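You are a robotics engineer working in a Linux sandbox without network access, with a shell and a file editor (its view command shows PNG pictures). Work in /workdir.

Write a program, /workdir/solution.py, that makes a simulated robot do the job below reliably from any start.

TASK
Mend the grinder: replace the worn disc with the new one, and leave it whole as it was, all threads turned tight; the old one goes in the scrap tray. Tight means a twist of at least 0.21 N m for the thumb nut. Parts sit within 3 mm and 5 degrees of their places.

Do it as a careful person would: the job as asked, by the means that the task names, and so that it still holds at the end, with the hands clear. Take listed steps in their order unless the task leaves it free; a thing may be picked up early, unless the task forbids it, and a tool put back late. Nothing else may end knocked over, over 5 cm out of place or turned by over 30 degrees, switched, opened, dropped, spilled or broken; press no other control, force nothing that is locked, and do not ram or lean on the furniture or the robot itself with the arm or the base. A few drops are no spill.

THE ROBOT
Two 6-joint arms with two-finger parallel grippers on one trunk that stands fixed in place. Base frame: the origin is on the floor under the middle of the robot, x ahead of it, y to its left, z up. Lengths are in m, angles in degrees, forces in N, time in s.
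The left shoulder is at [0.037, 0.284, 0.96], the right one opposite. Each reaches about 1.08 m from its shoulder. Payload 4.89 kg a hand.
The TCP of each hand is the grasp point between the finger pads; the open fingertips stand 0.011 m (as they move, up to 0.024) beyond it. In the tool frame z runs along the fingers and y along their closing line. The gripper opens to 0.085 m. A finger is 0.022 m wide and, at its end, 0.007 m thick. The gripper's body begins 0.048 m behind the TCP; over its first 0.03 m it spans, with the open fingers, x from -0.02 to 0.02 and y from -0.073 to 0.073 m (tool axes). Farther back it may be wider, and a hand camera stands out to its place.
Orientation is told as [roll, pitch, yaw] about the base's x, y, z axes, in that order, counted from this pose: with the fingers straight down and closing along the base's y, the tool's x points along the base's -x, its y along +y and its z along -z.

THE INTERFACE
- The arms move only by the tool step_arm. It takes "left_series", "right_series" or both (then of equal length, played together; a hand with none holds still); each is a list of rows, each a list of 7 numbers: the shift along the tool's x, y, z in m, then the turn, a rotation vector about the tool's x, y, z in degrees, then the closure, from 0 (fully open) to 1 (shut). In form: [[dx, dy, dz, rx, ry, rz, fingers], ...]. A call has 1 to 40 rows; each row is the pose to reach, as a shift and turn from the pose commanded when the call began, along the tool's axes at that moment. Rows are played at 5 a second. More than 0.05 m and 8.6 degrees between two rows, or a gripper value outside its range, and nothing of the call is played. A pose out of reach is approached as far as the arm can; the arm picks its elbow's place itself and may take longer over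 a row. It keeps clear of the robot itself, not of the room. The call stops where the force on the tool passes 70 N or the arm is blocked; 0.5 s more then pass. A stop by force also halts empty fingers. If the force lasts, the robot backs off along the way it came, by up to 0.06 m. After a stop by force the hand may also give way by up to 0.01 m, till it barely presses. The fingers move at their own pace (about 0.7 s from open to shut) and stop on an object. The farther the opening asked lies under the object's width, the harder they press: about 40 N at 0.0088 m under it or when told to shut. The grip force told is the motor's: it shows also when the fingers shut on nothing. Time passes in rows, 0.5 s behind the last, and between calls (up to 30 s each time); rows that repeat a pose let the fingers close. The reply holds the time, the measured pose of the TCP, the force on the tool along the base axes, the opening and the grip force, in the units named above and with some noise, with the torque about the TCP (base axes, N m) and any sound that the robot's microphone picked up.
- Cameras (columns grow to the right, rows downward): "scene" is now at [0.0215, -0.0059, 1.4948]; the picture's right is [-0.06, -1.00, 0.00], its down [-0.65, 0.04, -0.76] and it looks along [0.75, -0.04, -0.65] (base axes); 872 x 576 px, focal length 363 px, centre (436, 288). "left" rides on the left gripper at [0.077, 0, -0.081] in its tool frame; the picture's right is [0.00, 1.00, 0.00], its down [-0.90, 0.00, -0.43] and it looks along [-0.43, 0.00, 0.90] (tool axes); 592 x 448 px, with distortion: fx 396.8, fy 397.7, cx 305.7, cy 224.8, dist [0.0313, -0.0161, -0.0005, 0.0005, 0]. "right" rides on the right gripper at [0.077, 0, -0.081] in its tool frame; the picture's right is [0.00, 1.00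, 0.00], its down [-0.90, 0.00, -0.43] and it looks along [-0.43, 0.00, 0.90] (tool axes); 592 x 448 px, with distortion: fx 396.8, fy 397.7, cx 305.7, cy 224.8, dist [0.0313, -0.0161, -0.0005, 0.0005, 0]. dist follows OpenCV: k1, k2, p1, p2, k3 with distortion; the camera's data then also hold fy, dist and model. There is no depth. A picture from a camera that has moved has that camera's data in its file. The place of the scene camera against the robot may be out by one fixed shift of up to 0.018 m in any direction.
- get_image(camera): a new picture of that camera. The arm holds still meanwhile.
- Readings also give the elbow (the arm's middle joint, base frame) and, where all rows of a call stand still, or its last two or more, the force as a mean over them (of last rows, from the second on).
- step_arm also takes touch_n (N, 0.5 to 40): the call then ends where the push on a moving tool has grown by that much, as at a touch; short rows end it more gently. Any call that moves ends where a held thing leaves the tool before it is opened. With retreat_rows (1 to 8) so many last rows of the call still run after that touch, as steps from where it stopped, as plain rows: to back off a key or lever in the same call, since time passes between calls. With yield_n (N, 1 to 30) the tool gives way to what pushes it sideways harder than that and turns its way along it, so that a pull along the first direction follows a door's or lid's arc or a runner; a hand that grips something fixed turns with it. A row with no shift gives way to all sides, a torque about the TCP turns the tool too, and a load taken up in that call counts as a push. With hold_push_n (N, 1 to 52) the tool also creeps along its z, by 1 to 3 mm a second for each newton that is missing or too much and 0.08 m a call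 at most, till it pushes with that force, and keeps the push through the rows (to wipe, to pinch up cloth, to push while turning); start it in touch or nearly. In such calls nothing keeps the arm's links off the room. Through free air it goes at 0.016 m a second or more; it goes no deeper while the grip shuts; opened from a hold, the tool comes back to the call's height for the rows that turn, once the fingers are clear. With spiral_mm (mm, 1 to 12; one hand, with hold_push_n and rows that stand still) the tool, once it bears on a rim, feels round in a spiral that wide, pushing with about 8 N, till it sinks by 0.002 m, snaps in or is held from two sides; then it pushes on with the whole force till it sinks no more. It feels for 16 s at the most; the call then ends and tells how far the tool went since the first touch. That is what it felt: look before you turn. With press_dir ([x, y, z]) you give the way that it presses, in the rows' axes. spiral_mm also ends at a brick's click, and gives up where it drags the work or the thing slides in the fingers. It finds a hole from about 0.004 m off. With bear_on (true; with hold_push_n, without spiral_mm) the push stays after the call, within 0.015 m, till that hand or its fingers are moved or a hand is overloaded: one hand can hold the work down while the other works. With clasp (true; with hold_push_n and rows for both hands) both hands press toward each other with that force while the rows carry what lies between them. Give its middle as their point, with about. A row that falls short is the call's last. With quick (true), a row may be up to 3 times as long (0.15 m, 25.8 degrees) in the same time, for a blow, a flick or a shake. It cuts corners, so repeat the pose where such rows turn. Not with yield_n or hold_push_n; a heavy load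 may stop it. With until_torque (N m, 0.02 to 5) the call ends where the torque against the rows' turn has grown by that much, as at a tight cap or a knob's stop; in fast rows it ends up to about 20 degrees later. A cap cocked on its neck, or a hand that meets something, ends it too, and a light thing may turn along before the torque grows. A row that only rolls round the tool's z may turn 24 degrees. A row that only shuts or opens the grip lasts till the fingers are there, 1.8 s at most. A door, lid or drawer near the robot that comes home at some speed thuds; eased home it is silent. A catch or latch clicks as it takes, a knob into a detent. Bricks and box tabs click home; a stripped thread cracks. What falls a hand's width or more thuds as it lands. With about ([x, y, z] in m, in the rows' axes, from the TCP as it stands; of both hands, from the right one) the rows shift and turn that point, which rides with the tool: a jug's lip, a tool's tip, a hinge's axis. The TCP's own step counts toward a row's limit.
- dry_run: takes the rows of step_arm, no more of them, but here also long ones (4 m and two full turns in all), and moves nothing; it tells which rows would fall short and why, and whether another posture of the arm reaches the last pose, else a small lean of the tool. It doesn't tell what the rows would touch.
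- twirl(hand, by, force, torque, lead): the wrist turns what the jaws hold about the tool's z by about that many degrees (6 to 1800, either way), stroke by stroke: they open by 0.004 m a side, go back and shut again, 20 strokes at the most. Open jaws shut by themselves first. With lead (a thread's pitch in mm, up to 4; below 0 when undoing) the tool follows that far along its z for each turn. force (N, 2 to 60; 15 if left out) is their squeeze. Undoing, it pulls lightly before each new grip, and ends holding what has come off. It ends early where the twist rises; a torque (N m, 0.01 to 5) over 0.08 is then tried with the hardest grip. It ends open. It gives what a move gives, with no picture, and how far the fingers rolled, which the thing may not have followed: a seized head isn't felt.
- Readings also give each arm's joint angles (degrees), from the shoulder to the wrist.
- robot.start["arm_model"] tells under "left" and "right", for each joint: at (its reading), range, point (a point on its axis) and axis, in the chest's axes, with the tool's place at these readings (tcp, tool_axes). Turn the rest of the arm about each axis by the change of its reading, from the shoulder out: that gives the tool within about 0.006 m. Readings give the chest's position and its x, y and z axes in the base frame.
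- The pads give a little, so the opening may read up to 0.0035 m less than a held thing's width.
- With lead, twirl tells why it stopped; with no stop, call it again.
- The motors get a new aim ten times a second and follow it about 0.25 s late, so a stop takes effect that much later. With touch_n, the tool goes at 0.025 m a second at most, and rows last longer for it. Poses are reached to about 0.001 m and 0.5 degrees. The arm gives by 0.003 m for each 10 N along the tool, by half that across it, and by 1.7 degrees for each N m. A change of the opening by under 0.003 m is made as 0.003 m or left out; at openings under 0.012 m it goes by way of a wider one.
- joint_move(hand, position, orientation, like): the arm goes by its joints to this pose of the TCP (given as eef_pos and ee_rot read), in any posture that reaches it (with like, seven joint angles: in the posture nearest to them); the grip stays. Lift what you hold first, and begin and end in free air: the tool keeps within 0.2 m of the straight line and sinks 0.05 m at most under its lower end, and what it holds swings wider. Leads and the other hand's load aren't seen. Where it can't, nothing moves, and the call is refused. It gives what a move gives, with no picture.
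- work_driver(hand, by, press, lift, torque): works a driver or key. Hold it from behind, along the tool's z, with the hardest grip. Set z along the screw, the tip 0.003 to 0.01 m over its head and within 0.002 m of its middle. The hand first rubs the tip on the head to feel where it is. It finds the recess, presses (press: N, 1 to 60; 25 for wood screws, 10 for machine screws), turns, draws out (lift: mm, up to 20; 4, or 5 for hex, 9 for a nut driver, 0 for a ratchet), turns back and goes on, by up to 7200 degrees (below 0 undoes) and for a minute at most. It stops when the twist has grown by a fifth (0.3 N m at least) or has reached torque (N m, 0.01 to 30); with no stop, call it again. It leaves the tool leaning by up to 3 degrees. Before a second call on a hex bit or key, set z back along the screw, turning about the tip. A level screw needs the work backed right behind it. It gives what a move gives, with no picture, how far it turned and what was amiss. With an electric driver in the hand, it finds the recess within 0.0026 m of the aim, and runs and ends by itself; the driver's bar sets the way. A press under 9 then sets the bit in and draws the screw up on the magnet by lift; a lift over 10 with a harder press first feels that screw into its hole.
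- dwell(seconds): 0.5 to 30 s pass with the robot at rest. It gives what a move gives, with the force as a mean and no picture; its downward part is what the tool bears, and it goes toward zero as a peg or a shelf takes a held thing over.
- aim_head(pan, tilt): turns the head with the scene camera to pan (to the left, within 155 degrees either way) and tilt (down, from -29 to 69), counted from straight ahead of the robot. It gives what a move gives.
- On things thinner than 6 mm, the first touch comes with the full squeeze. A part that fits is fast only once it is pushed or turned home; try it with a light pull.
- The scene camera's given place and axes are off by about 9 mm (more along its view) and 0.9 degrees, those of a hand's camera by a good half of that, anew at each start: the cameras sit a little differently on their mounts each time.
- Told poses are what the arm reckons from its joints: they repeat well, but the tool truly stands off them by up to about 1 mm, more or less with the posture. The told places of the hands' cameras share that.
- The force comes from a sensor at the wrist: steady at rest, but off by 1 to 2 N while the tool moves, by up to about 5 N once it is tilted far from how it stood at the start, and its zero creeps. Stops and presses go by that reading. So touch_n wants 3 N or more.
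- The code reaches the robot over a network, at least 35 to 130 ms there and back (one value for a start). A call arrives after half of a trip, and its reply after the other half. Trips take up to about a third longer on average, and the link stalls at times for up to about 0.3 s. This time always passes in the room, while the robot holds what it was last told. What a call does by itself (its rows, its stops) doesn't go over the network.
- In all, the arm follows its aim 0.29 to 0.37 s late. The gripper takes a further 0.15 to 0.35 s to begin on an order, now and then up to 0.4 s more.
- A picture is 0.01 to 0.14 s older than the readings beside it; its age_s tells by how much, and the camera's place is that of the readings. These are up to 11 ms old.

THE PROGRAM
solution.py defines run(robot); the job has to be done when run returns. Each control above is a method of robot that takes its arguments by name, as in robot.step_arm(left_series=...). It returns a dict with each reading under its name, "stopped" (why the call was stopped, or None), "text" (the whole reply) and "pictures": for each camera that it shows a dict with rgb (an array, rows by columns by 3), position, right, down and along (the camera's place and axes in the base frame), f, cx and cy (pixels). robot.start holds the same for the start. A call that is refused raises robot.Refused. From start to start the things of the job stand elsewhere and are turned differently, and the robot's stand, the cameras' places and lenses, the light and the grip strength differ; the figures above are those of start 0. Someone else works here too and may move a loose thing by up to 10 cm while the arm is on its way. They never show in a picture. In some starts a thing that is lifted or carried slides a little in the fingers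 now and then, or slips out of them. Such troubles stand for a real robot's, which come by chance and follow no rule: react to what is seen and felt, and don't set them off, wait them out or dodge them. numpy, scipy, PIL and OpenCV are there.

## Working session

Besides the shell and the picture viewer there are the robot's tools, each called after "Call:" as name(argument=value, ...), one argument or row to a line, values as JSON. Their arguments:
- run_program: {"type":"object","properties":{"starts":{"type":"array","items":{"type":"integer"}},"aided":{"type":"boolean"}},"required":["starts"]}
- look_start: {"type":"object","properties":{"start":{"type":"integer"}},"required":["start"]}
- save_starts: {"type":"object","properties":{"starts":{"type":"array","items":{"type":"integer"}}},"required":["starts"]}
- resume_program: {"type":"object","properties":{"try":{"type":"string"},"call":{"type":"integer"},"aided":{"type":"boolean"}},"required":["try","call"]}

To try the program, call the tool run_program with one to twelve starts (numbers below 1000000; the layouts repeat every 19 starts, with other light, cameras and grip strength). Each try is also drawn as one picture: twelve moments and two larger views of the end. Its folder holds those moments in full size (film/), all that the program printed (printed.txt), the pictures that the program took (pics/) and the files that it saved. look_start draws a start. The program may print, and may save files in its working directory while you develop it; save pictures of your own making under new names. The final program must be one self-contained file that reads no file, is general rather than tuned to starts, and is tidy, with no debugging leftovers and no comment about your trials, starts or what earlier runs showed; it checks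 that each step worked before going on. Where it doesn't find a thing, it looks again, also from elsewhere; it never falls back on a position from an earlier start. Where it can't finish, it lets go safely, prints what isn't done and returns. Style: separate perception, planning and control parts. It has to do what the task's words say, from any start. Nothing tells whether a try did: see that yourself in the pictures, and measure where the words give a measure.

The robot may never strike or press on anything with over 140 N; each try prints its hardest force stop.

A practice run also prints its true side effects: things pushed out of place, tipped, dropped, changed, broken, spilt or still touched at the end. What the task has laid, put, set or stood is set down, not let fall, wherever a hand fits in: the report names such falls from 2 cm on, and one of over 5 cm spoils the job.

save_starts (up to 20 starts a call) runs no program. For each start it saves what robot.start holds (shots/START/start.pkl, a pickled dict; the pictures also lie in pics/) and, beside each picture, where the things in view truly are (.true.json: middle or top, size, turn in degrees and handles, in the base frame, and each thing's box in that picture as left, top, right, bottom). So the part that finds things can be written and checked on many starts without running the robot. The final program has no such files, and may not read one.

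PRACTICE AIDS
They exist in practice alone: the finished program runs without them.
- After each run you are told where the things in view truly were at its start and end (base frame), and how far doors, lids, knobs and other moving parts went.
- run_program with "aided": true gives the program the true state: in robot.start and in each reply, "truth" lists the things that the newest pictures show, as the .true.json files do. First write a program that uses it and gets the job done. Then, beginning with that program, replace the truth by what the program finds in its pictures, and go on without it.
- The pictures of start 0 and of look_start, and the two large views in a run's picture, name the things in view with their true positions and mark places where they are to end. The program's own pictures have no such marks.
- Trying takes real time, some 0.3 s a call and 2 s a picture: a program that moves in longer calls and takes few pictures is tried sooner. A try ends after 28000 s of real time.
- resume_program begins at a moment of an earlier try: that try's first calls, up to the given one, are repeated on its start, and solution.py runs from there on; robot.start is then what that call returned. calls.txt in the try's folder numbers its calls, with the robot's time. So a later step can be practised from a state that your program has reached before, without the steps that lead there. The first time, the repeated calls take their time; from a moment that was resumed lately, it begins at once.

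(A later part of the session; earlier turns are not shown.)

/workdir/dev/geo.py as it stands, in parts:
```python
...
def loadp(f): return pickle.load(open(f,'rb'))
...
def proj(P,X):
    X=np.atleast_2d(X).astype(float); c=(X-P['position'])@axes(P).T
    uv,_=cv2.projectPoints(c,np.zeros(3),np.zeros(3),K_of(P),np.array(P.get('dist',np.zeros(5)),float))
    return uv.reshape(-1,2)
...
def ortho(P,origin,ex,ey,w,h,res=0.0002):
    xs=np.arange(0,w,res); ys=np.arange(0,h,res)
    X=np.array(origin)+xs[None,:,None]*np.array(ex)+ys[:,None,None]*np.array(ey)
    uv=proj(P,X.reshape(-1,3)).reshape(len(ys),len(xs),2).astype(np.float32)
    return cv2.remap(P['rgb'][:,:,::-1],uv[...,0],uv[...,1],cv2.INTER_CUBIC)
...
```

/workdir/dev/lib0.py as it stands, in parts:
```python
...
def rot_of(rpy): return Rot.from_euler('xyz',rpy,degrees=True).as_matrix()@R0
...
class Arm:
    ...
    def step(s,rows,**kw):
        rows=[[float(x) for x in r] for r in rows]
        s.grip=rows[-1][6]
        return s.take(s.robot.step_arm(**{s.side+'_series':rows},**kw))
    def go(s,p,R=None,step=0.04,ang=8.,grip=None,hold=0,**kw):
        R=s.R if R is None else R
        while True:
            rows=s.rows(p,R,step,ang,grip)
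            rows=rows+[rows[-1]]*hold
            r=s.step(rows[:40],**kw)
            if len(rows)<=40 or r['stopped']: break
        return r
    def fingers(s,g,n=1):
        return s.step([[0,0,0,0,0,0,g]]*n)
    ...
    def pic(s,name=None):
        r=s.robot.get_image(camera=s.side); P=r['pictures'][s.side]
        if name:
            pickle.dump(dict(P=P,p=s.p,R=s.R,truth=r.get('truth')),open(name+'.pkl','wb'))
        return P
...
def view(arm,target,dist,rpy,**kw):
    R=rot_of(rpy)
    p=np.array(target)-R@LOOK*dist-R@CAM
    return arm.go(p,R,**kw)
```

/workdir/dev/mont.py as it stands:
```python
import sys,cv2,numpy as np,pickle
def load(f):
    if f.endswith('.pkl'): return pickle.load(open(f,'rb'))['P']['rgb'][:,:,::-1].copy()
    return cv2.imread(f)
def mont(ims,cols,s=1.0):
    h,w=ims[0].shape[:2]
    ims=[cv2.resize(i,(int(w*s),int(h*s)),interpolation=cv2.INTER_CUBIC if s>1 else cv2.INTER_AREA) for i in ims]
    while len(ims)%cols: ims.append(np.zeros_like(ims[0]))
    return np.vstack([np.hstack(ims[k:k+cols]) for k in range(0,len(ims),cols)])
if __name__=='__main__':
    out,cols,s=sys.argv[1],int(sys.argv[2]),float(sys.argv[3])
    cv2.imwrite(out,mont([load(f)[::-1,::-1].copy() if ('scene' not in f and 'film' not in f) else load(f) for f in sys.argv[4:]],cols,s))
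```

```bash
cd /workdir; sed -e 's/ J \[[^]]*\]//' runs/005_start0/printed.txt | grep -v 'T clamp\|T worn' | cut -c1-200 | head -42; R=runs/005_start0; python3 dev/mont.py /tmp/b.png 4 0.83 $R/c[0-9].pkl $R/c10.pkl $R/c11.pkl
```

```text
 t 306.4 p [8.003e-01 3.000e-04 8.670e-01] rot [0.1, 0.1, 0.3] gap 0.0445 gf 0.0 F [ 0.   0.9 -0.2] T [-0.13 -0.03  0.01] stop None
twirl t 344.4 p [ 8.000e-01 -4.000e-04  8.689e-01] rot [-0.2, 0.3, -0.4] gap 0.0445 gf 0.1 F [-0.4  0.5 -0.4] T [-0.08 -0.07 -0.01] stop None
    ['fingers rolled: -360.0', 'strokes: 4']
      T thumb nut [0.8, 0.0, 0.85] -109.0 0 [0.841, 0.859]
twirl t 383.7 p [ 8.006e-01 -4.000e-04  8.707e-01] rot [-0.2, -0.3, 0.0] gap 0.0445 gf 0.1 F [-0.3  0.4  0. ] T [-0.05 -0.05 -0.01] stop None
    ['fingers rolled: -360.0', 'strokes: 4']
      T thumb nut [0.8, 0.0, 0.851] -109.0 0 [0.842, 0.86]
twirl t 425.0 p [ 8.004e-01 -4.000e-04  8.718e-01] rot [-0.3, 0.1, -0.1] gap 0.0445 gf 0.1 F [-0.5  0.6  0.2] T [-0.08 -0.09 -0.03] stop None
    ['fingers rolled: -360.0', 'strokes: 4']
      T thumb nut [0.8, 0.0, 0.852] -109.0 0 [0.843, 0.861]
twirl t 497.5 p [ 8.002e-01 -6.000e-04  8.737e-01] rot [-0.1, 0.3, -80.1] gap 0.0441 gf 0.0 F [-0.7  0.2 -0.2] T [-0.03 -0.12 -0.02] stop it turns too hard, or the strokes slip, at about 0.60 N m
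    ['fingers rolled: -229.0', 'strokes: 8', 'stopped: it turns too hard, or the strokes slip, at about 0.60 N m']
      T thumb nut [0.8, 0.0, 0.852] -70.0 0 [0.843, 0.861]
twirl t 570.2 p [8.001e-01 5.000e-04 8.744e-01] rot [-0.2, 0.3, -82.9] gap 0.0441 gf 0.1 F [-0.1  0.5 -0.9] T [-0.09 -0.02 -0.01] stop it turns too hard, or the strokes slip, at about 0.60 N m
    ['fingers rolled: -230.0', 'strokes: 8', 'stopped: it turns too hard, or the strokes slip, at about 0.60 N m']
      T thumb nut [0.8, 0.0, 0.852] -28.0 0 [0.843, 0.861]
twirl t 638.7 p [ 8.004e-01 -3.000e-04  8.757e-01] rot [-0.3, 0.3, -59.1] gap 0.0448 gf 0.0 F [-0.3  0.5 -0.3] T [-0.1  -0.06  0.01] stop None
    ['fingers rolled: -301.0', 'strokes: 7']
      T thumb nut [0.8, 0.0, 0.852] 65.0 0 [0.843, 0.861]
twirl t 709.9 p [ 8.005e-01 -7.000e-04  8.775e-01] rot [-0.2, 0.3, -8.3] gap 0.0448 gf 0.1 F [-0.7  0.5  0.2] T [-0.06 -0.1  -0.03] stop None
    ['fingers rolled: -347.0', 'strokes: 7']
      T thumb nut [0.8, 0.0, 0.852] -133.0 0 [0.843, 0.861]
twirl t 761.5 p [ 8.003e-01 -4.000e-04  8.792e-01] rot [-0.3, -0.5, 20.3] gap 0.0445 gf 0.1 F [-0.7  0.2  0.3] T [-0.03 -0.11 -0.03] stop None
    ['fingers rolled: -360.0', 'strokes: 6']
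      T thumb nut [0.8, 0.0, 0.852] -147.0 0 [0.843, 0.861]
 t 765.0 p [0.8001 0.     0.9092] rot [-0.2, -0.1, 0.2] gap 0.0 gf 28.3 F [-1.   0.6 -0.8] T [-0.1  -0.13 -0.02] stop None
      T thumb nut [0.8, 0.0, 0.852] -146.0 0 [0.843, 0.861]
 t 769.1 p [0.7682 0.0864 0.8978] rot [-0.4, -62.0, -69.6] gap 0.0496 gf 0.0 F [-2.9 -0.6  3. ] T [ 0.42 -0.39  0.38] stop None
down t 779.3 p [ 0.6197 -0.0797  0.764 ] rot [-0.2, 0.1, 0.2] gap 0.0 gf 29.1 F [-0.7  0.2  0.8] T [-0.02 -0.09 -0.02] stop stopped in row 16 (right hand): the force on the tool changed by as much as 
    ["stopped in row 16 (right hand): the force on the tool changed by as much as was asked; the commanded pose now lies on the row's line, as far along as the tool got"]
      T thumb nut [0.8, 0.0, 0.852] -146.0 0 [0.843, 0.861]
 t 788.2 p [8.005e-01 1.000e-04 8.524e-01] rot [-0.1, 0.0, 0.3] gap 0.0503 gf 0.0 F [-0.7  0.5  0.2] T [-0.09 -0.08 -0.02] stop None
grip t 789.7 p [ 0.8005 -0.      0.8526] rot [-0.1, 0.0, 0.3] gap 0.0352 gf 39.9 F [-0.8  0.3  0.4] T [-0.12 -0.07 -0.02] stop None
 t 792.4 p [8.002e-01 1.000e-04 8.987e-01] rot [-0.1, 0.0, 0.3] gap 0.0352 gf 39.8 F [-0.7  0.1 -2.4] T [ 0.   -0.09 -0.05] stop None
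down t 800.3 p [0.6198 0.     0.7663] rot [-0.2, 0.0, 0.1] gap 0.0352 gf 40.2 F [-0.7  0.4  0.8] T [-0.05 -0.08 -0.03] stop stopped in row 15 (right hand): the force on the tool changed by as much as 
    ["stopped in row 15 (right hand): the force on the tool changed by as much as was asked; the commanded pose now lies on the row's line, as far along as the tool got"]
 t 809.6 p [8.005e-01 3.000e-04 8.353e-01] rot [-0.1, -0.2, 0.2] gap 0.05 gf 0.0 F [-0.2  0.4  0.3] T [-0.06 -0.03 -0.02] stop None
grip t 811.6 p [8.006e-01 1.000e-04 8.355e-01] rot [-0.2, -0.2, 0.1] gap 0.0395 gf 39.2 F [-0.7 -2.4  0.7] T [-0.16 -0.02 -0.02] stop None
 t 814.9 p [8.000e-01 7.000e-04 8.996e-01] rot [0.1, 0.2, 0.2] gap 0.0395 gf 38.9 F [-0.3  0.1 -1.6] T [-0.02 -0.06 -0.05] stop None
 t 819.0 p [0.7742 0.0692 0.8765] rot [-0.4, -61.6, -69.8] gap 0.0496 gf 0.1 F [-2.2 -0.2  2.2] T [ 0.34 -0.34  0.27] stop None
down t 828.9 p [ 0.7739 -0.2105  0.7775] rot [0.2, -0.1, 0.2] gap 0.0395 gf 39.7 F [-0.6  1.   0.2] T [-0.18 -0.13 -0.03] stop stopped in row 13 (right hand): the force on the tool changed by as much 
    ["stopped in row 13 (right hand): the force on the tool changed by as much as was asked; the commanded pose now lies on the row's line, as far along as the tool got"]
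```

View /tmp/b.png

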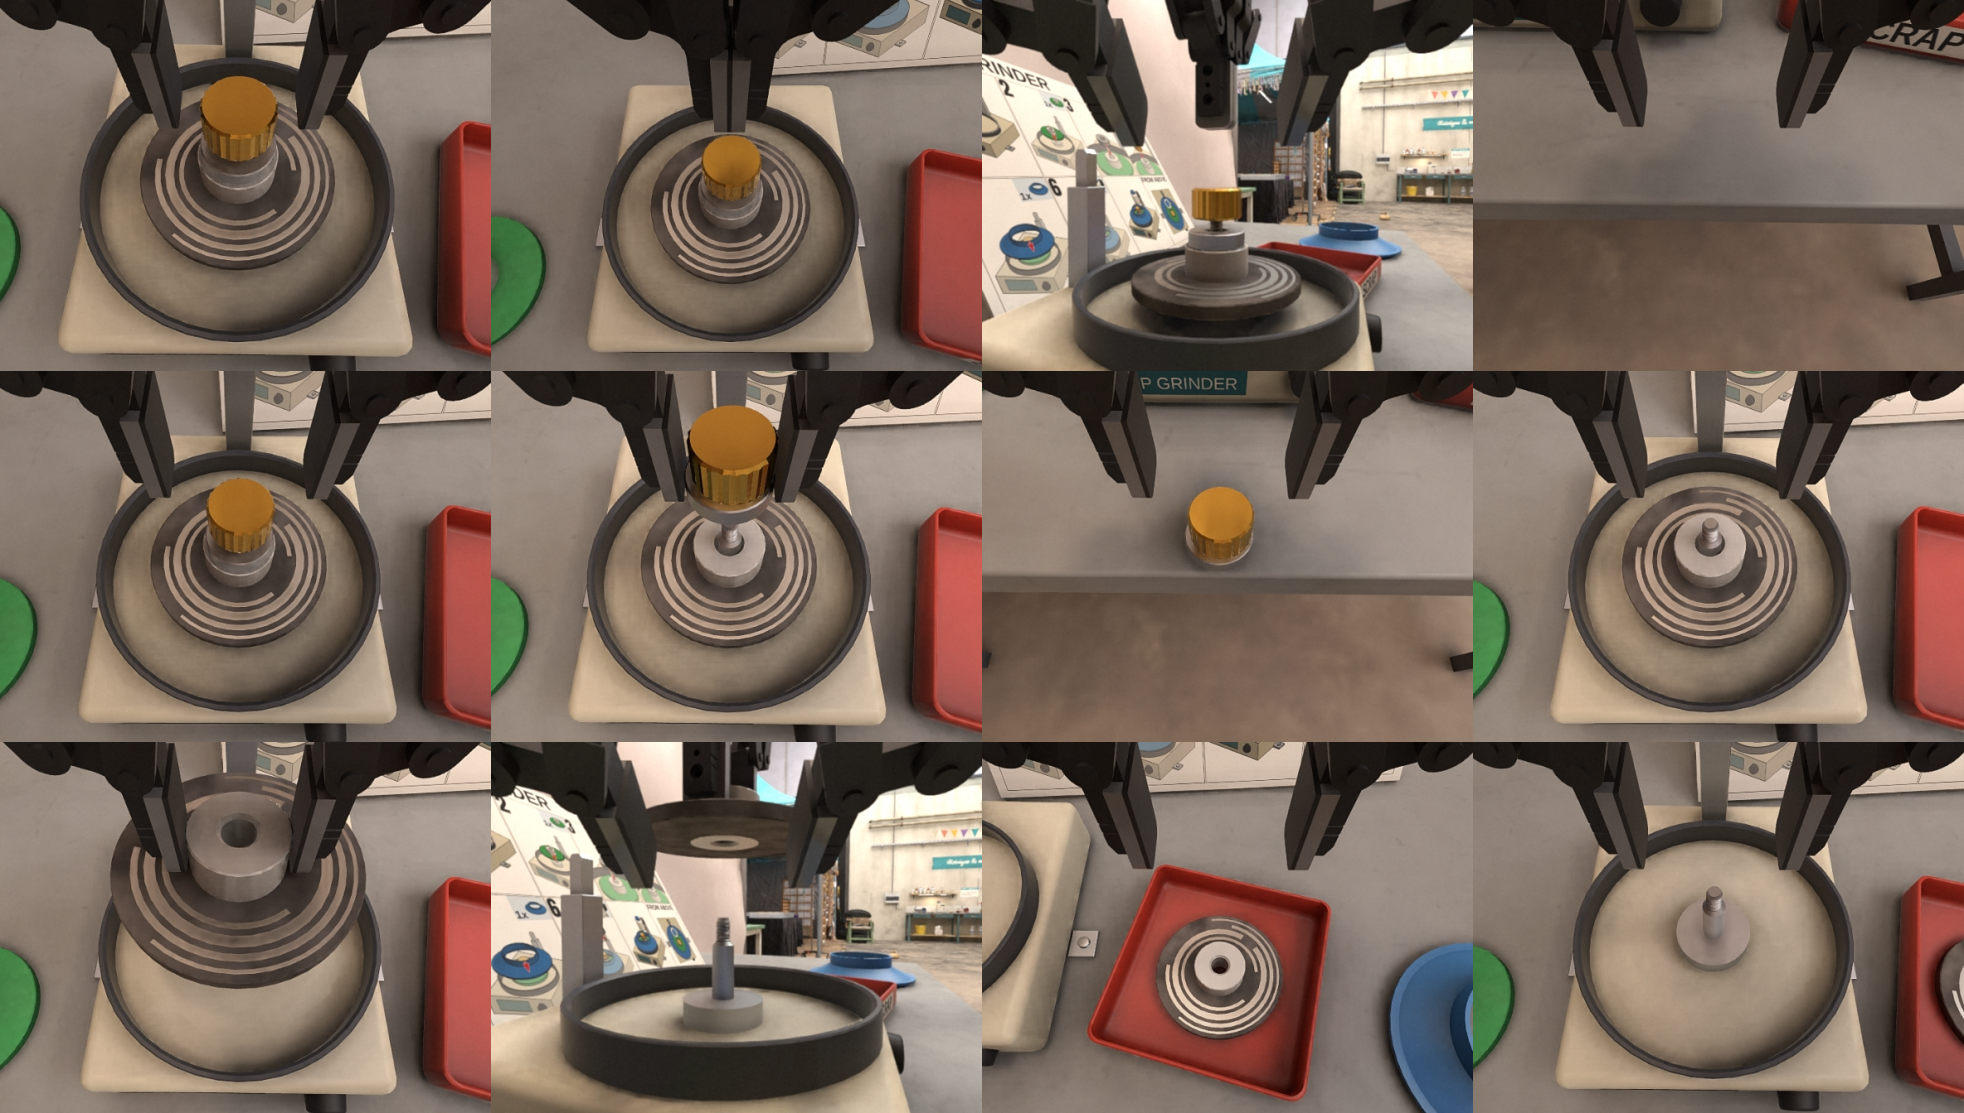

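```bash
cd /workdir; head -12 runs/005_start0/calls.txt; grep -n twirl runs/005_start0/calls.txt; cat > dev/e5.py <<'EOF'
def tr(r,*names):
    return [(t['centre'],t['yaw'],t.get('tilt')) for t in r.get('truth',[]) if t['name'] in names]
def sh(A,tag):
    print(tag,A.r['time'],np.round(A.p*1000,1),A.r[A.side+'_ee_rot'],'gap',A.gap,A.r[A.side+'_finger_force'],'F',A.f,'T',A.t,tr(A.r,'thumb nut'),(A.r['stopped'] or '')[:60],[l for l in A.r['text'].split('\n') if 'sound' in l or 'hear' in l])
def run(robot):
    L=Arm(robot,'left'); R=Arm(robot,'right')
    R.go([0.8,0,0.868],rot_of([0,0,-130]),hold=2); sh(R,'start')
    R.fingers(1); sh(R,'grip')
    for k in range(12):
        R.step([[0,0,-1.25e-3*24/360,0,0,-24,1]]*2); sh(R,'turn')
    R.step([[0,0,-0.0005*k,0,0,0,1] for k in range(1,9)],touch_n=5); sh(R,'pull')
    R.step([[0,0,-0.0005*k,0,0,0,1] for k in range(1,9)],touch_n=5); sh(R,'pull')
    R.pic('d0')
EOF
cat dev/lib0.py dev/e5.py > solution.py
```

```text
1 1.7 s step_arm
2 2.8 s dwell
3 3.9 s dwell
4 5.0 s dwell
5 5.9 s step_arm
6 6.8 s step_arm
7 7.7 s step_arm
8 8.6 s step_arm
9 9.5 s step_arm
10 10.4 s step_arm
11 11.3 s step_arm
12 12.2 s step_arm
103:103 188.8 s twirl
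104:104 228.0 s twirl
105:105 266.1 s twirl
106:106 304.9 s twirl
109:109 344.4 s twirl
111:111 383.7 s twirl
113:113 425.0 s twirl
115:115 497.5 s twirl
117:117 570.2 s twirl
119:119 638.7 s twirl
121:121 709.9 s twirl
123:123 761.5 s twirl
```

Call:
resume_program(
  try="005_start0",
  call=111,
  aided=true,
)

```text
start 0: the program ran to its end; ended at 408 s after 17 calls; force stops 0; side effects: lap nut is still touched; picture: runs/006_start0/film.png
truly, at the start (base frame, m): new disc middle [0.762, 0.191, 0.752], turned 129.0 degrees; clamp washer middle [0.8, 0.0, 0.831], turned -90.0 degrees; splash guard middle [0.8, 0.0, 0.822], turned -90.0 degrees; drip feeder middle [0.865, -0.005, 0.89], turned -90.0 degrees; thumb nut middle [0.8, 0.0, 0.844], turned -90.0 degrees; worn disc middle [0.8, 0.0, 0.814], turned -90.0 degrees; lap scrap top [0.774, -0.21, 0.744], turned -105.0 degrees; scrap tray middle [0.774, -0.21, 0.754], turned -105.0 degrees
truly, at the end (base frame, m): new disc middle [0.762, 0.191, 0.752], turned 129.0 degrees; clamp washer middle [0.8, 0.0, 0.831], turned -90.0 degrees; drip feeder middle [0.688, 0.335, 0.771], turned -90.0 degrees; thumb nut middle [0.8, 0.0, 0.86], turned 179.0 degrees; worn disc middle [0.8, 0.0, 0.814], turned -90.0 degrees; scrap tray middle [0.774, -0.21, 0.754], turned -105.0 degrees; leaflet middle [1.072, -0.188, 0.873], turned -86.0 degrees
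004e+02 -2.000e-01  8.684e+02] [0.0, -0.1, -129.9] gap 0.0445 0.0 F [-1.   0.4 -0.3] T [-0.08 -0.13 -0.01] [([0.8, 0.0, 0.851], -109.0, 0)]  []
grip 389.7 [ 8.005e+02 -4.000e-01  8.685e+02] [0.0, 0.0, -129.9] gap 0.0296 40.4 F [ 0.2 -0.2  0. ] T [-0.1  -0.13  0.  ] [([0.8, 0.0, 0.851], -109.0, 0)]  []
turn 390.8 [ 8.004e+02 -3.000e-01  8.686e+02] [0.0, -0.1, -106.0] gap 0.0296 39.4 F [-0.8  0.3  0.1] T [-0.05 -0.09  0.02] [([0.8, 0.0, 0.852], -85.0, 0)]  []
turn 391.9 [ 8.004e+02 -3.000e-01  8.686e+02] [0.0, 0.0, -82.0] gap 0.0296 40.4 F [-1.2  0.7 -0.3] T [-0.09 -0.19 -0.01] [([0.8, 0.0, 0.852], -61.0, 0)]  []
turn 393.0 [ 8.004e+02 -3.000e-01  8.686e+02] [0.0, -0.1, -58.1] gap 0.0296 39.6 F [-1.   0.7  0. ] T [-0.11 -0.14  0.  ] [([0.8, 0.0, 0.852], -37.0, 0)]  []
turn 394.1 [ 8.004e+02 -3.000e-01  8.686e+02] [0.0, -0.1, -33.9] gap 0.0296 40.0 F [-0.5  0.3  0. ] T [-0.07 -0.08  0.  ] [([0.8, 0.0, 0.852], -13.0, 0)]  []
turn 395.2 [ 8.003e+02 -4.000e-01  8.686e+02] [0.0, -0.1, -9.9] gap 0.0296 40.4 F [-1.2  0.3  0.1] T [-0.09 -0.14 -0.01] [([0.8, 0.0, 0.852], 11.0, 0)]  []
turn 396.3 [ 8.002e+02 -4.000e-01  8.686e+02] [0.0, -0.1, 14.1] gap 0.0296 40.1 F [-0.6  0.   0. ] T [-0.04 -0.06 -0.02] [([0.8, 0.0, 0.852], 35.0, 0)]  []
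turn 397.4 [ 8.002e+02 -5.000e-01  8.686e+02] [0.0, -0.1, 38.0] gap 0.0296 40.2 F [-0.9  0.8 -0.3] T [-0.15 -0.16  0.  ] [([0.8, 0.0, 0.852], 59.0, 0)]  []
turn 398.4 [ 8.002e+02 -6.000e-01  8.686e+02] [0.0, -0.1, 62.0] gap 0.0296 39.8 F [-0.3  0.4 -0.1] T [-0.09 -0.08  0.  ] [([0.8, 0.0, 0.852], 83.0, 0)]  []
turn 399.5 [ 8.002e+02 -6.000e-01  8.686e+02] [0.0, -0.1, 86.0] gap 0.0296 40.3 F [-0.5  0.5  0.2] T [-0.12 -0.11  0.02] [([0.8, 0.0, 0.852], 107.0, 0)]  []
turn 400.6 [ 8.005e+02 -6.000e-01  8.686e+02] [0.1, 0.1, 110.0] gap 0.0296 40.5 F [-0.4 -1.2  0.2] T [-0.03 -0.11  0.  ] [([0.8, 0.0, 0.852], 131.0, 0)]  []
turn 401.7 [ 8.004e+02 -5.000e-01  8.689e+02] [0.1, 0.0, 133.9] gap 0.0296 39.7 F [-0.5 -0.1 -1.5] T [-0.02 -0.09 -0.01] [([0.8, 0.0, 0.852], 155.0, 0)]  []
turn 402.8 [ 8.004e+02 -4.000e-01  8.693e+02] [0.1, 0.0, 158.1] gap 0.0296 39.6 F [-0.5  0.7 -1.4] T [-0.08 -0.12  0.  ] [([0.8, 0.0, 0.852], 179.0, 0)]  []
pull 405.1 [ 8.004e+02 -2.000e-01  8.726e+02] [0.1, 0.0, 158.0] gap 0.0296 39.9 F [-0.3  0.6 -1.7] T [-0.09 -0.08  0.  ] [([0.8, 0.0, 0.856], 179.0, 0)]  []
pull 407.4 [ 8.005e+02 -4.000e-01  8.776e+02] [0.1, 0.0, 158.0] gap 0.0296 39.7 F [-1.   0.8 -1.8] T [-0.12 -0.16 -0.03] [([0.8, 0.0, 0.86], 179.0, 0)]  []
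```

```bash
cd /workdir; cat > /tmp/t.py <<'EOF'
import sys; sys.path.insert(0,'dev')
from geo import *
from mont import mont
o=[]
for i in range(19):
    P=loadp(f'shots/{i}/start.pkl')['pictures']['scene']
    im=ortho(P,[1.35,0.9,0.74],[0,-1,0],[-1,0,0],1.8,0.9,0.0037)
    for x in [0.6,0.8,1.0]: cv2.line(im,(0,int((1.35-x)/0.0037)),(1000,int((1.35-x)/0.0037)),(0,255,255),1)
    for y in [-0.6,0,0.6]: cv2.line(im,(int((0.9-y)/0.0037),0),(int((0.9-y)/0.0037),400),(0,255,255),1)
    cv2.putText(im,str(i),(5,20),0,0.7,(0,0,255),2)
    o.append(im)
cv2.imwrite('/tmp/a.png',mont(o,4))
EOF
python3 /tmp/t.py
```

```text
(no output)
```

View /tmp/a.png

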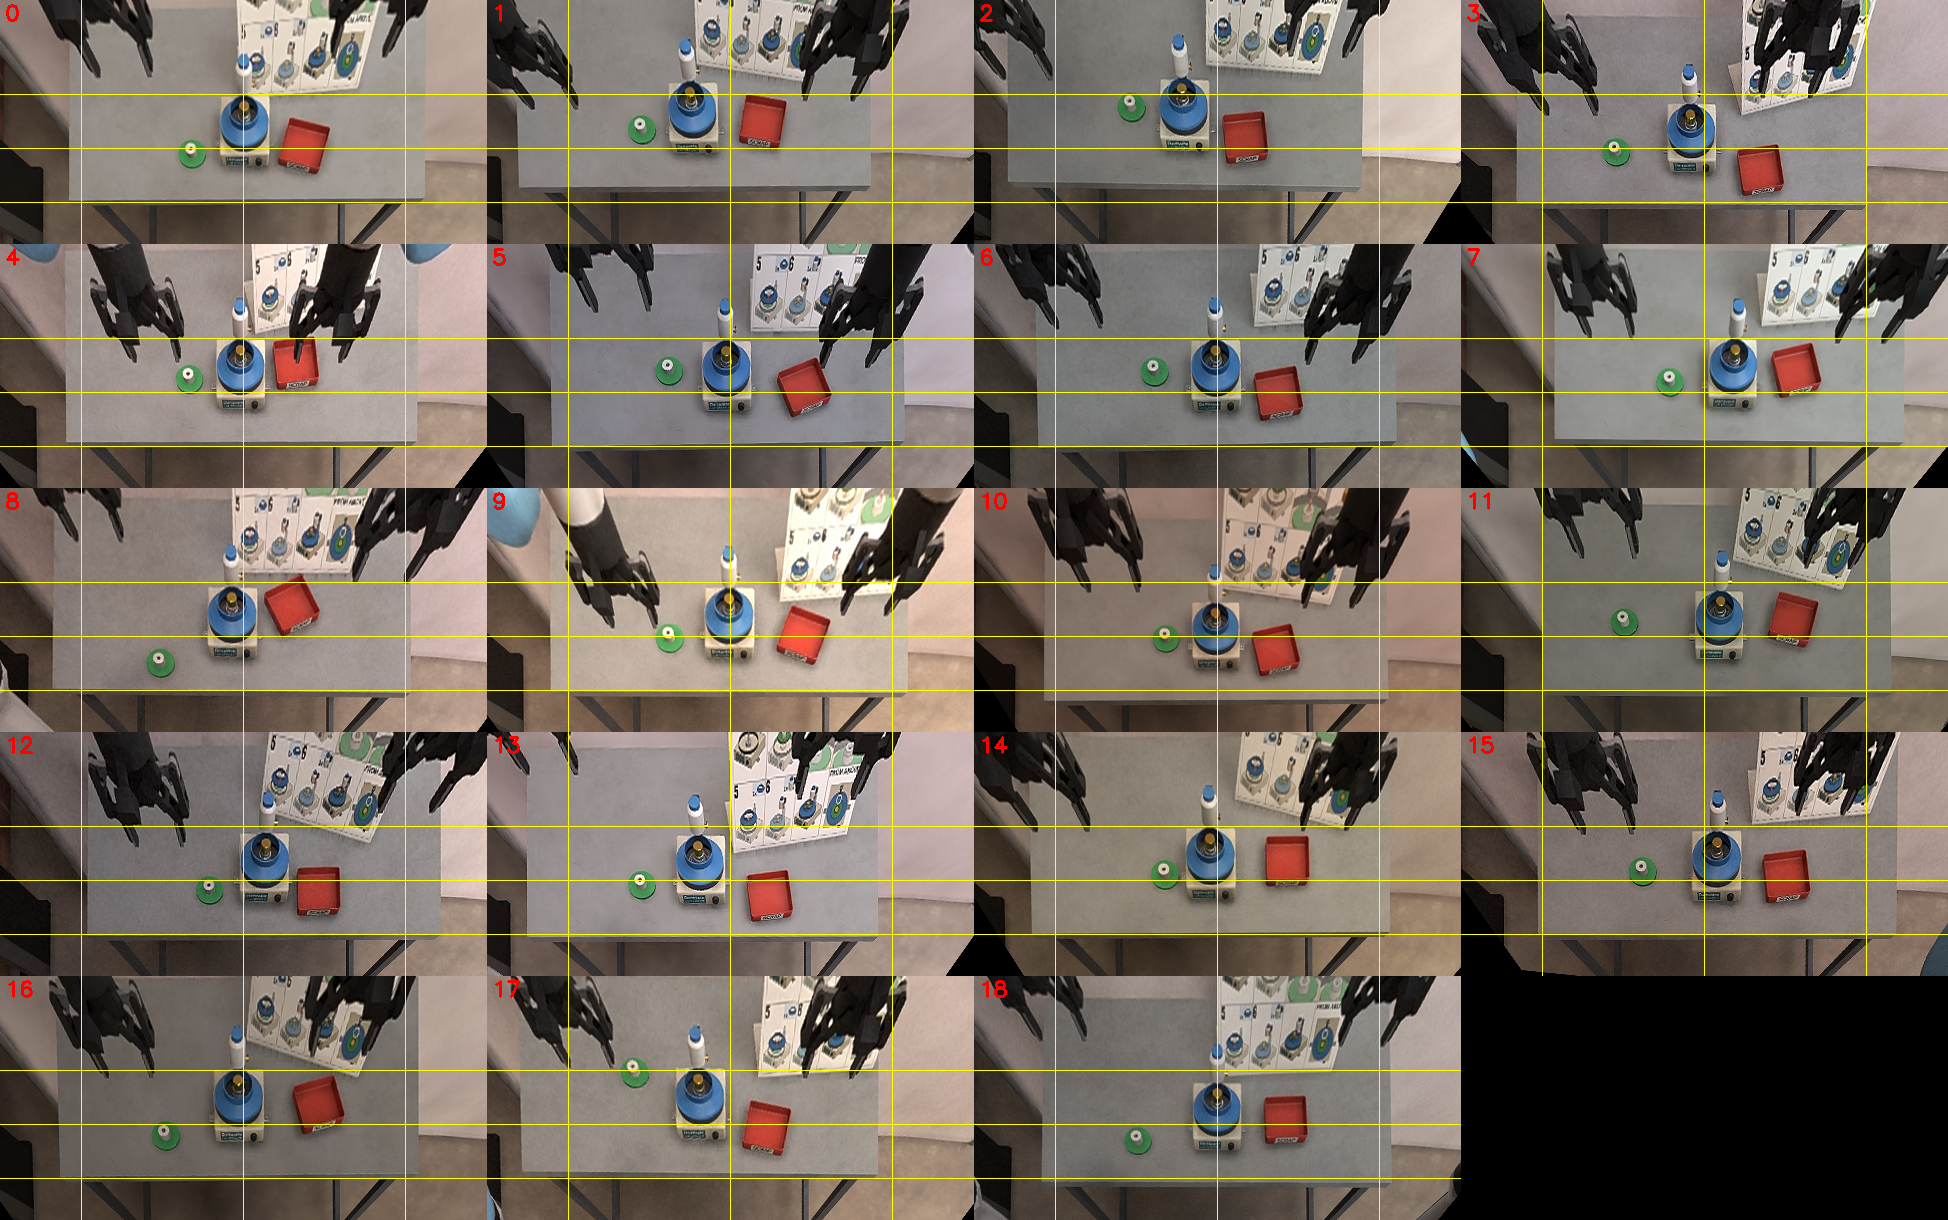

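```bash
mkdir -p /workdir/dev/src; cd /workdir; cat > dev/src/10_geometry.py <<'EOF'
# ---------------------------------------------------------------------------
# Geometry
# ---------------------------------------------------------------------------

UP = np.array([0.0, 0.0, 1.0])
FINGERS_DOWN = np.diag([-1.0, 1.0, -1.0])


def turn(vector):
    """Rotation matrix of a rotation vector given in degrees."""
    return Rotation.from_rotvec(np.asarray(vector, float), degrees=True).as_matrix()


def turn_vector(matrix):
    return Rotation.from_matrix(matrix).as_rotvec(degrees=True)


def attitude(yaw=0.0, lean=0.0):
    """Tool axes with the fingers down, leaning `lean` degrees toward the heading `yaw`."""
    return turn([0, 0, yaw]) @ turn([0, -lean, 0]) @ FINGERS_DOWN


def heading(vector):
    return float(np.degrees(np.arctan2(vector[1], vector[0])))


def wrap(angle):
    return (angle + 180.0) % 360.0 - 180.0


def norm(vector):
    return float(np.linalg.norm(vector))


class Pose:
    """A position `p` and axes `R`."""

    def __init__(self, p=(0.0, 0.0, 0.0), R=None):
        self.p = np.array(p, float)
        self.R = np.eye(3) if R is None else np.array(R, float)

    def __mul__(self, other):
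        return Pose(self.p + self.R @ other.p, self.R @ other.R)

    def inverse(self):
        return Pose(-self.R.T @ self.p, self.R.T)

    def apply(self, points):
        return np.asarray(points, float) @ self.R.T + self.p

    def shifted(self, shift):
        return Pose(self.p + shift, self.R)

    def raised(self, height):
        return self.shifted(UP * height)

    def at_height(self, z):
        return Pose([self.p[0], self.p[1], z], self.R)

    def nudged(self, step):
        """Shifted by step[:3] (m) and turned by step[3:] (degrees), along its own axes."""
        return self * Pose(step[:3], turn(step[3:]))

    @property
    def yaw(self):
        return heading(self.R[:, 0])

    @property
    def tilt(self):
        return float(np.degrees(np.arccos(np.clip(self.R[2, 2], -1, 1))))


def upright(position, yaw=0.0):
    return Pose(position, turn([0, 0, yaw]))


EOF
cat > dev/src/00_head.py <<'EOF'
import cv2
import numpy as np
from scipy.spatial.transform import Rotation


EOF
cat > dev/src/20_vision.py <<'EOF'
# ---------------------------------------------------------------------------
# Perception: cameras and the fitting of edge models
# ---------------------------------------------------------------------------

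def finger_tip(gap):
    """How far the fingertips stand beyond the TCP at this opening."""
    return float(np.interp(gap, [0, 0.02, 0.034, 0.047, 0.06, 0.072, 0.085],
                           [0.0242, 0.0243, 0.0234, 0.0218, 0.0193, 0.016, 0.0113]))


def hits_box(starts, end, low, high):
    """Which of the segments from `starts` to `end` pass through the box."""
    way = end - starts
    way = np.where(np.abs(way) < 1e-9, 1e-9, way)
    a, b = (low - starts) / way, (high - starts) / way
    enter = np.maximum(np.minimum(a, b).max(axis=1), 0)
    return enter < np.minimum(np.maximum(a, b).min(axis=1), 1)


def hits_cylinder(starts, end, x, y, radius, low, high):
    """Which of the segments from `starts` to `end` pass through the upright cylinder."""
    way = end - starts
    rise = np.where(np.abs(way[:, 2]) < 1e-9, 1e-9, way[:, 2])
    a, b = (low - starts[:, 2]) / rise, (high - starts[:, 2]) / rise
    first, last = np.maximum(np.minimum(a, b), 0), np.minimum(np.maximum(a, b), 1)
    offset, flat = starts[:, :2] - [x, y], way[:, :2]
    nearest = -(offset * flat).sum(axis=1) / ((flat ** 2).sum(axis=1) + 1e-12)
    nearest = np.minimum(np.maximum(nearest, first), last)
    return (first < last) & (np.linalg.norm(offset + flat * nearest[:, None], axis=1) < radius)


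class Mount:
    """How a camera truly sits against its told pose."""

    def __init__(self):
        self.error = Pose()
        self.known = False


class View:
    """One picture, the camera that took it and, for a hand camera, the hand."""

    DIRECTIONS = 8

    def __init__(self, picture, mount, tool=None, gap=None):
        self.rgb = np.ascontiguousarray(picture["rgb"])
        self.height, self.width = self.rgb.shape[:2]
        axes = np.column_stack([picture["right"], picture["down"], picture["along"]])
        self.told = Pose(picture["position"], Rotation.from_matrix(axes).as_matrix())
        self.focal = np.array([picture["f"], picture.get("fy", picture["f"])], float)
        self.centre = np.array([picture["cx"], picture["cy"]], float)
        self.dist = np.array(picture.get("dist", np.zeros(5)), float)
        self.mount, self.tool, self.gap = mount, tool, gap
        scaled = self.rgb.astype(np.float32) / 255
        self.lab = cv2.GaussianBlur(cv2.cvtColor(scaled, cv2.COLOR_RGB2Lab), (0, 0), 0.7)
        self._contrast = None

    @property
    def camera(self):
        return self.told * self.mount.error

    def project(self, points):
        camera = self.camera
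        local = (np.asarray(points) - camera.p) @ camera.R
        depth = np.maximum(local[..., 2], 1e-3)
        x, y = np.clip(local[..., 0] / depth, -2, 2), np.clip(local[..., 1] / depth, -2, 2)
        k1, k2, p1, p2, k3 = self.dist
        r2 = x * x + y * y
        gain = 1 + r2 * (k1 + r2 * (k2 + r2 * k3))
        u = x * gain + 2 * p1 * x * y + p2 * (r2 + 2 * x * x)
        v = y * gain + 2 * p2 * x * y + p1 * (r2 + 2 * y * y)
        return np.stack([u, v], axis=-1) * self.focal + self.centre

    def inside(self, pixels, margin=3):
        u, v = pixels[..., 0], pixels[..., 1]
        return (u > margin) & (v > margin) & (u < self.width - 1 - margin) & (v < self.height - 1 - margin)

    def behind_fingers(self, points):
        hidden = np.zeros(len(points), bool)
        if self.tool is None:
            return hidden
        back = self.tool.inverse()
        points, eye = back.apply(points), back.apply(self.camera.p)
        slack = 0.001 if self.mount.known else 0.006
        inner, tip = self.gap / 2, finger_tip(self.gap)
        boxes = [((-0.011, inner + 0.001, -0.1), (0.011, inner + 0.008, tip)),
                 ((-0.008, inner + 0.001, -0.1), (0.008, inner + 0.017, tip - 0.004)),
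                 ((-0.018, max(inner - 0.01, 0), -0.1), (0.018, 0.075, tip - 0.04))]
        for low, high in boxes:
            for mirror in ([1, 1, 1], [1, -1, 1]):
                hidden |= hits_box(points * mirror, eye * mirror,
                                   np.array(low) - slack, np.array(high) + slack)
        return hidden

    def sample(self, image, pixels):
        """Values of `image` at an array of pixels with at least two dimensions."""
        pixels = pixels.astype(np.float32)
        return cv2.remap(image, pixels[..., 0], pixels[..., 1], cv2.INTER_LINEAR,
                         borderMode=cv2.BORDER_REPLICATE)

    @property
    def contrast(self):
        """For each edge direction, a map from 0 to 1 of how plain an edge is."""
        if self._contrast is None:
            smooth = cv2.GaussianBlur(self.lab, (0, 0), 0.8)
            du = cv2.Sobel(smooth, cv2.CV_32F, 1, 0, scale=1 / 8)
            dv = cv2.Sobel(smooth, cv2.CV_32F, 0, 1, scale=1 / 8)
            whole = np.sqrt((du * du + dv * dv).sum(axis=2))
            maps = []
            for angle in np.arange(self.DIRECTIONS) * np.pi / self.DIRECTIONS:
                slope = du * np.float32(np.cos(angle)) + dv * np.float32(np.sin(angle))
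                across = np.linalg.norm(slope, axis=2)
                maps.append((across / (whole + 1e-3)) ** 4 * across / (across + 1.5))
            self._contrast = np.array(maps)
        return self._contrast


class Edges:
    """Points along edges of a part with their tangents; where `facing` is given,
    a point shows only from that side."""

    def __init__(self, points, tangents, facing=None):
        self.points, self.tangents = points, tangents
        self.facing = np.zeros_like(points) if facing is None else facing


def rim(radius, z, foot=False, x=0.0):
    """A circular edge; at the foot of a wall only its near half shows."""
    angles = np.linspace(0, 2 * np.pi, int(np.clip(radius * 3000, 32, 120)), endpoint=False)
    out = np.column_stack([np.cos(angles), np.sin(angles), 0 * angles])
    return Edges(out * radius + [x, 0, z], np.cross(UP, out), out if foot else None)


def square(side, z, x=0.0):
    along = np.linspace(-0.38, 0.38, 8)[:, None] * side
    outs = [np.array(out, float) for out in ((1, 0, 0), (0, 1, 0), (-1, 0, 0), (0, -1, 0))]
    points = [out * side / 2 + along * np.cross(UP, out) + [x, 0, z] for out in outs]
    return Edges(np.vstack(points), np.repeat(np.cross(UP, outs), len(along), axis=0))


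class Shape:
    """Edge model of a part; `solids` are cylinders (x, y, radius, low, high) that hide things."""

    def __init__(self, edges, solids=()):
        self.points = np.vstack([edge.points for edge in edges])
        self.tangents = np.vstack([edge.tangents for edge in edges])
        self.facing = np.vstack([edge.facing for edge in edges])
        self.solids = solids


class Body:
    """A shape at a pose."""

    def __init__(self, shape, pose):
        self.shape, self.pose = shape, pose
        self.support = 0.0

    def hides(self, points, eye):
        back = self.pose.inverse()
        points, eye = back.apply(points), back.apply(eye)
        hidden = np.zeros(len(points), bool)
        for solid in self.shape.solids:
            hidden |= hits_cylinder(points, eye, *solid)
        return hidden

    def outline(self, view, others=()):
        """The edge points that show in the view (part's frame), their pixels and normals."""
        shape, eye = self.shape, view.camera.p
        points = self.pose.apply(shape.points)
        pixels = view.project(points)
        sight = eye - points
        sight /= np.linalg.norm(sight, axis=1, keepdims=True)
        facing = shape.facing @ self.pose.R.T
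        shows = view.inside(pixels) & ~view.behind_fingers(points)
        shows &= ~facing.any(axis=1) | ((facing * sight).sum(axis=1) > 0.05)
        for body in {self, *others}:
            shows &= ~body.hides(points + sight * 0.002, eye)
        along = view.project(points + shape.tangents @ self.pose.R.T * 1e-4) - pixels
        along /= np.linalg.norm(along, axis=1, keepdims=True) + 1e-12
        return shape.points[shows], pixels[shows], along[shows, ::-1] * [1, -1]


def search(view, body, span, step, others=(), rises=(0.0,), allowed=None):
    """Slide the body over a level grid to where its edges are plainest; returns the score."""
    local, _, normals = body.outline(view, others)
    if len(local) < 12:
        return 0.0
    keep = np.linspace(0, len(local) - 1, min(len(local), 140)).astype(int)
    points, normals = body.pose.apply(local[keep]), normals[keep]
    angles = np.arctan2(normals[:, 1], normals[:, 0])
    layers = np.round(angles / np.pi * View.DIRECTIONS).astype(int) % View.DIRECTIONS
    ticks = np.arange(-span, span + step / 2, step)
    shifts = np.stack(np.meshgrid(ticks, ticks, rises), axis=-1).reshape(-1, 3)
    if allowed is not None:
        shifts = shifts[allowed(body.pose.p + shifts)]
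    if not len(shifts):
        return 0.0
    scores = []
    for some in np.array_split(shifts, len(shifts) // 2000 + 1):
        pixels = view.project(points + some[:, None])
        u = np.clip(np.round(pixels[..., 0]).astype(int), 0, view.width - 1)
        v = np.clip(np.round(pixels[..., 1]).astype(int), 0, view.height - 1)
        scores.append((view.contrast[layers, v, u] * view.inside(pixels)).mean(axis=1))
    scores = np.concatenate(scores)
    body.pose = body.pose.shifted(shifts[scores.argmax()])
    return float(scores.max())


class Matches:
    """The picture's edges that lie within `reach` pixels of a body's outline."""

    def __init__(self, view, body, others, reach):
        self.view, self.body = view, body
        self.local, pixels, self.normals = body.outline(view, others)
        if not len(pixels):
            self.targets, self.weights = pixels, np.zeros(0)
            return
        ticks = np.arange(-reach - 1, reach + 1.01, 0.5)
        line = pixels[:, None] + self.normals[:, None] * ticks[:, None]
        aside = self.normals[:, None, ::-1] * [1, -1]
        profile = sum(view.sample(view.lab, line + aside * k) for k in (-1, 0, 1)) / 3
        slope = np.linalg.norm(profile[:, 2:] - profile[:, :-2], axis=2)
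        left, middle, right = slope[:, :-2], slope[:, 1:-1], slope[:, 2:]
        ticks = ticks[2:-2]
        plain = middle / (middle + 4) * ((middle >= left) & (middle >= right) & (middle > 0.8))
        best = (plain * np.exp(-0.5 * (ticks / reach) ** 2)).argmax(axis=1)
        left, middle, right, plain = (a[np.arange(len(best)), best] for a in (left, middle, right, plain))
        fine = np.clip(0.25 * (right - left) / (2 * middle - left - right + 1e-6), -0.25, 0.25)
        self.targets = pixels + self.normals * (ticks[best] + fine)[:, None]
        self.weights = plain

    def errors(self):
        pixels = self.view.project(self.body.pose.apply(self.local))
        return ((pixels - self.targets) * self.normals).sum(axis=1)


class Unknown:
    """A pose (an attribute of `owner`) that a fit may change, with how far it is
    expected to be off along (m) and about (degrees) its own axes; 0 holds an axis."""

    def __init__(self, owner, attribute, spreads):
        self.owner, self.attribute = owner, attribute
        self.start = getattr(owner, attribute)
        self.spreads = np.array(spreads, float)
        self.free = np.flatnonzero(self.spreads)

    def set(self, values):
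        step = np.zeros(6)
        step[self.free] = values * self.spreads[self.free]
        setattr(self.owner, self.attribute, self.start.nudged(step))


def fit(views, bodies, unknowns, others=(), reaches=(4, 3, 2, 1.5, 1.5)):
    """Adjust the unknowns till the bodies' edges lie on those of the pictures.
    Leaves in each body the share of its outline that found an edge."""
    splits = np.cumsum([len(unknown.free) for unknown in unknowns])
    values = np.zeros(splits[-1])

    def errors(trial):
        for unknown, part in zip(unknowns, np.split(trial, splits[:-1])):
            unknown.set(part)
        return np.concatenate([match.errors() for match in matches])

    for reach in reaches:
        matches = [Matches(view, body, [*bodies, *others], reach) for view in views for body in bodies]
        plain = np.concatenate([match.weights for match in matches])
        base = errors(values)
        slopes = np.column_stack([(errors(values + step) - base) / 1e-3
                                  for step in np.eye(len(values)) * 1e-3])
        change = np.zeros(len(values))
        for _ in range(6):
            weights = plain / (1 + ((base + slopes @ change) / (0.35 * reach)) ** 2) ** 2
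            weighted = slopes.T * weights
            change = -np.linalg.solve(weighted @ slopes + np.eye(len(values)), weighted @ base + values)
        values = values + change
        errors(values)
    for body in bodies:
        found = np.concatenate([(match.weights > 0.2) & (np.abs(match.errors()) < 1.0)
                                for match in matches if match.body is body])
        body.support = found.sum() / max(len(found), 24)
    return matches


EOF
cat > dev/core.py <<'EOF'
import os,glob
_d=os.path.dirname(os.path.abspath(__file__))
for _f in sorted(glob.glob(_d+'/src/*.py')): exec(compile(open(_f).read(),_f,'exec'))
import pickle
def loadview(f,mount,gap=0.085):
    d=pickle.load(open(f,'rb'))
    v=View(d['P'],mount,Pose(d['p'],d['R']) if d.get('p') is not None else None,d.get('gap',gap)); v.truth=d.get('truth'); v.d=d
    return v
def draw(view,bodies,s=2,others=(),crop=None,flip=True):
    im=cv2.resize(view.rgb[:,:,::-1],None,fx=s,fy=s,interpolation=cv2.INTER_CUBIC)
    allp=[]
    for b in bodies:
        m=Matches(view,b,[*bodies,*others],1.5)
        if not len(m.local): continue
        px=view.project(b.pose.apply(m.local)); e=m.errors(); allp.append(px)
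        for p,w,ee in zip(px,m.weights,e):
            c=(0,255,0) if (w>0.2 and abs(ee)<1) else (0,0,255)
            cv2.circle(im,tuple(np.round(((p+0.5)*s-0.5)*16).astype(int)),16,c,-1,cv2.LINE_AA,4)
    if crop and allp:
        c=(np.vstack(allp).min(0)+np.vstack(allp).max(0))/2*s
        im=cv2.getRectSubPix(im,(crop,crop),(float(round(c[0]))+.5,float(round(c[1]))+.5))
    return im[::-1,::-1].copy() if flip else im
EOF
cat > /tmp/t.py <<'EOF'
import sys; sys.path.insert(0,'dev')
from core import *
from mont import mont
np.set_printoptions(precision=2,suppress=True)
m=Mount()
V=[loadview(f'runs/002_start0/v{i}.pkl',m) for i in range(7)]
GU=Shape([rim(0.046,0.040),rim(0.0425,0.040),rim(0.0805,0.008)],[(0,0,0.045,0.02,0.0395)])
NU=Shape([rim(0.0145,0.018)],[(0,0,0.014,0,0.018)])
FE=Shape([rim(0.016,0.061)],[(0,0,0.024,0,0.046),(0,0,0.016,0,0.061),(0.053,0,0.015,-0.08,0.03)])
g=Body(GU,Pose([0.8,0,0.802])); n=Body(NU,Pose([0.8,0,0.835])); f=Body(FE,Pose([0.845,0,0.860]))
fit(V,[g,n,f],[Unknown(m,'error',[.004]*3+[.5]*3),Unknown(g,'pose',[.004]*3+[0]*3),Unknown(n,'pose',[.004]*3+[0]*3),Unknown(f,'pose',[.004]*3+[0]*3)],reaches=(8,6,4,3,2,2,1.5,1.5))
print(m.error.p*1e3,turn_vector(m.error.R))
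for b in (g,n,f): print(b.pose.p*1e3,b.support)
cv2.imwrite('/tmp/a.png',mont([draw(v,[g,n,f],2,crop=640) for v in V[1:]],3))
EOF
python3 /tmp/t.py
```

```text
[ 0.41  3.19 -1.51] [ 1.28 -0.08 -0.07]
[800.71  -0.75 803.76] 0.5501949317738791
[801.33  -0.75 836.15] 0.8175675675675675
[846.23  -1.25 860.23] 0.5952380952380952
```

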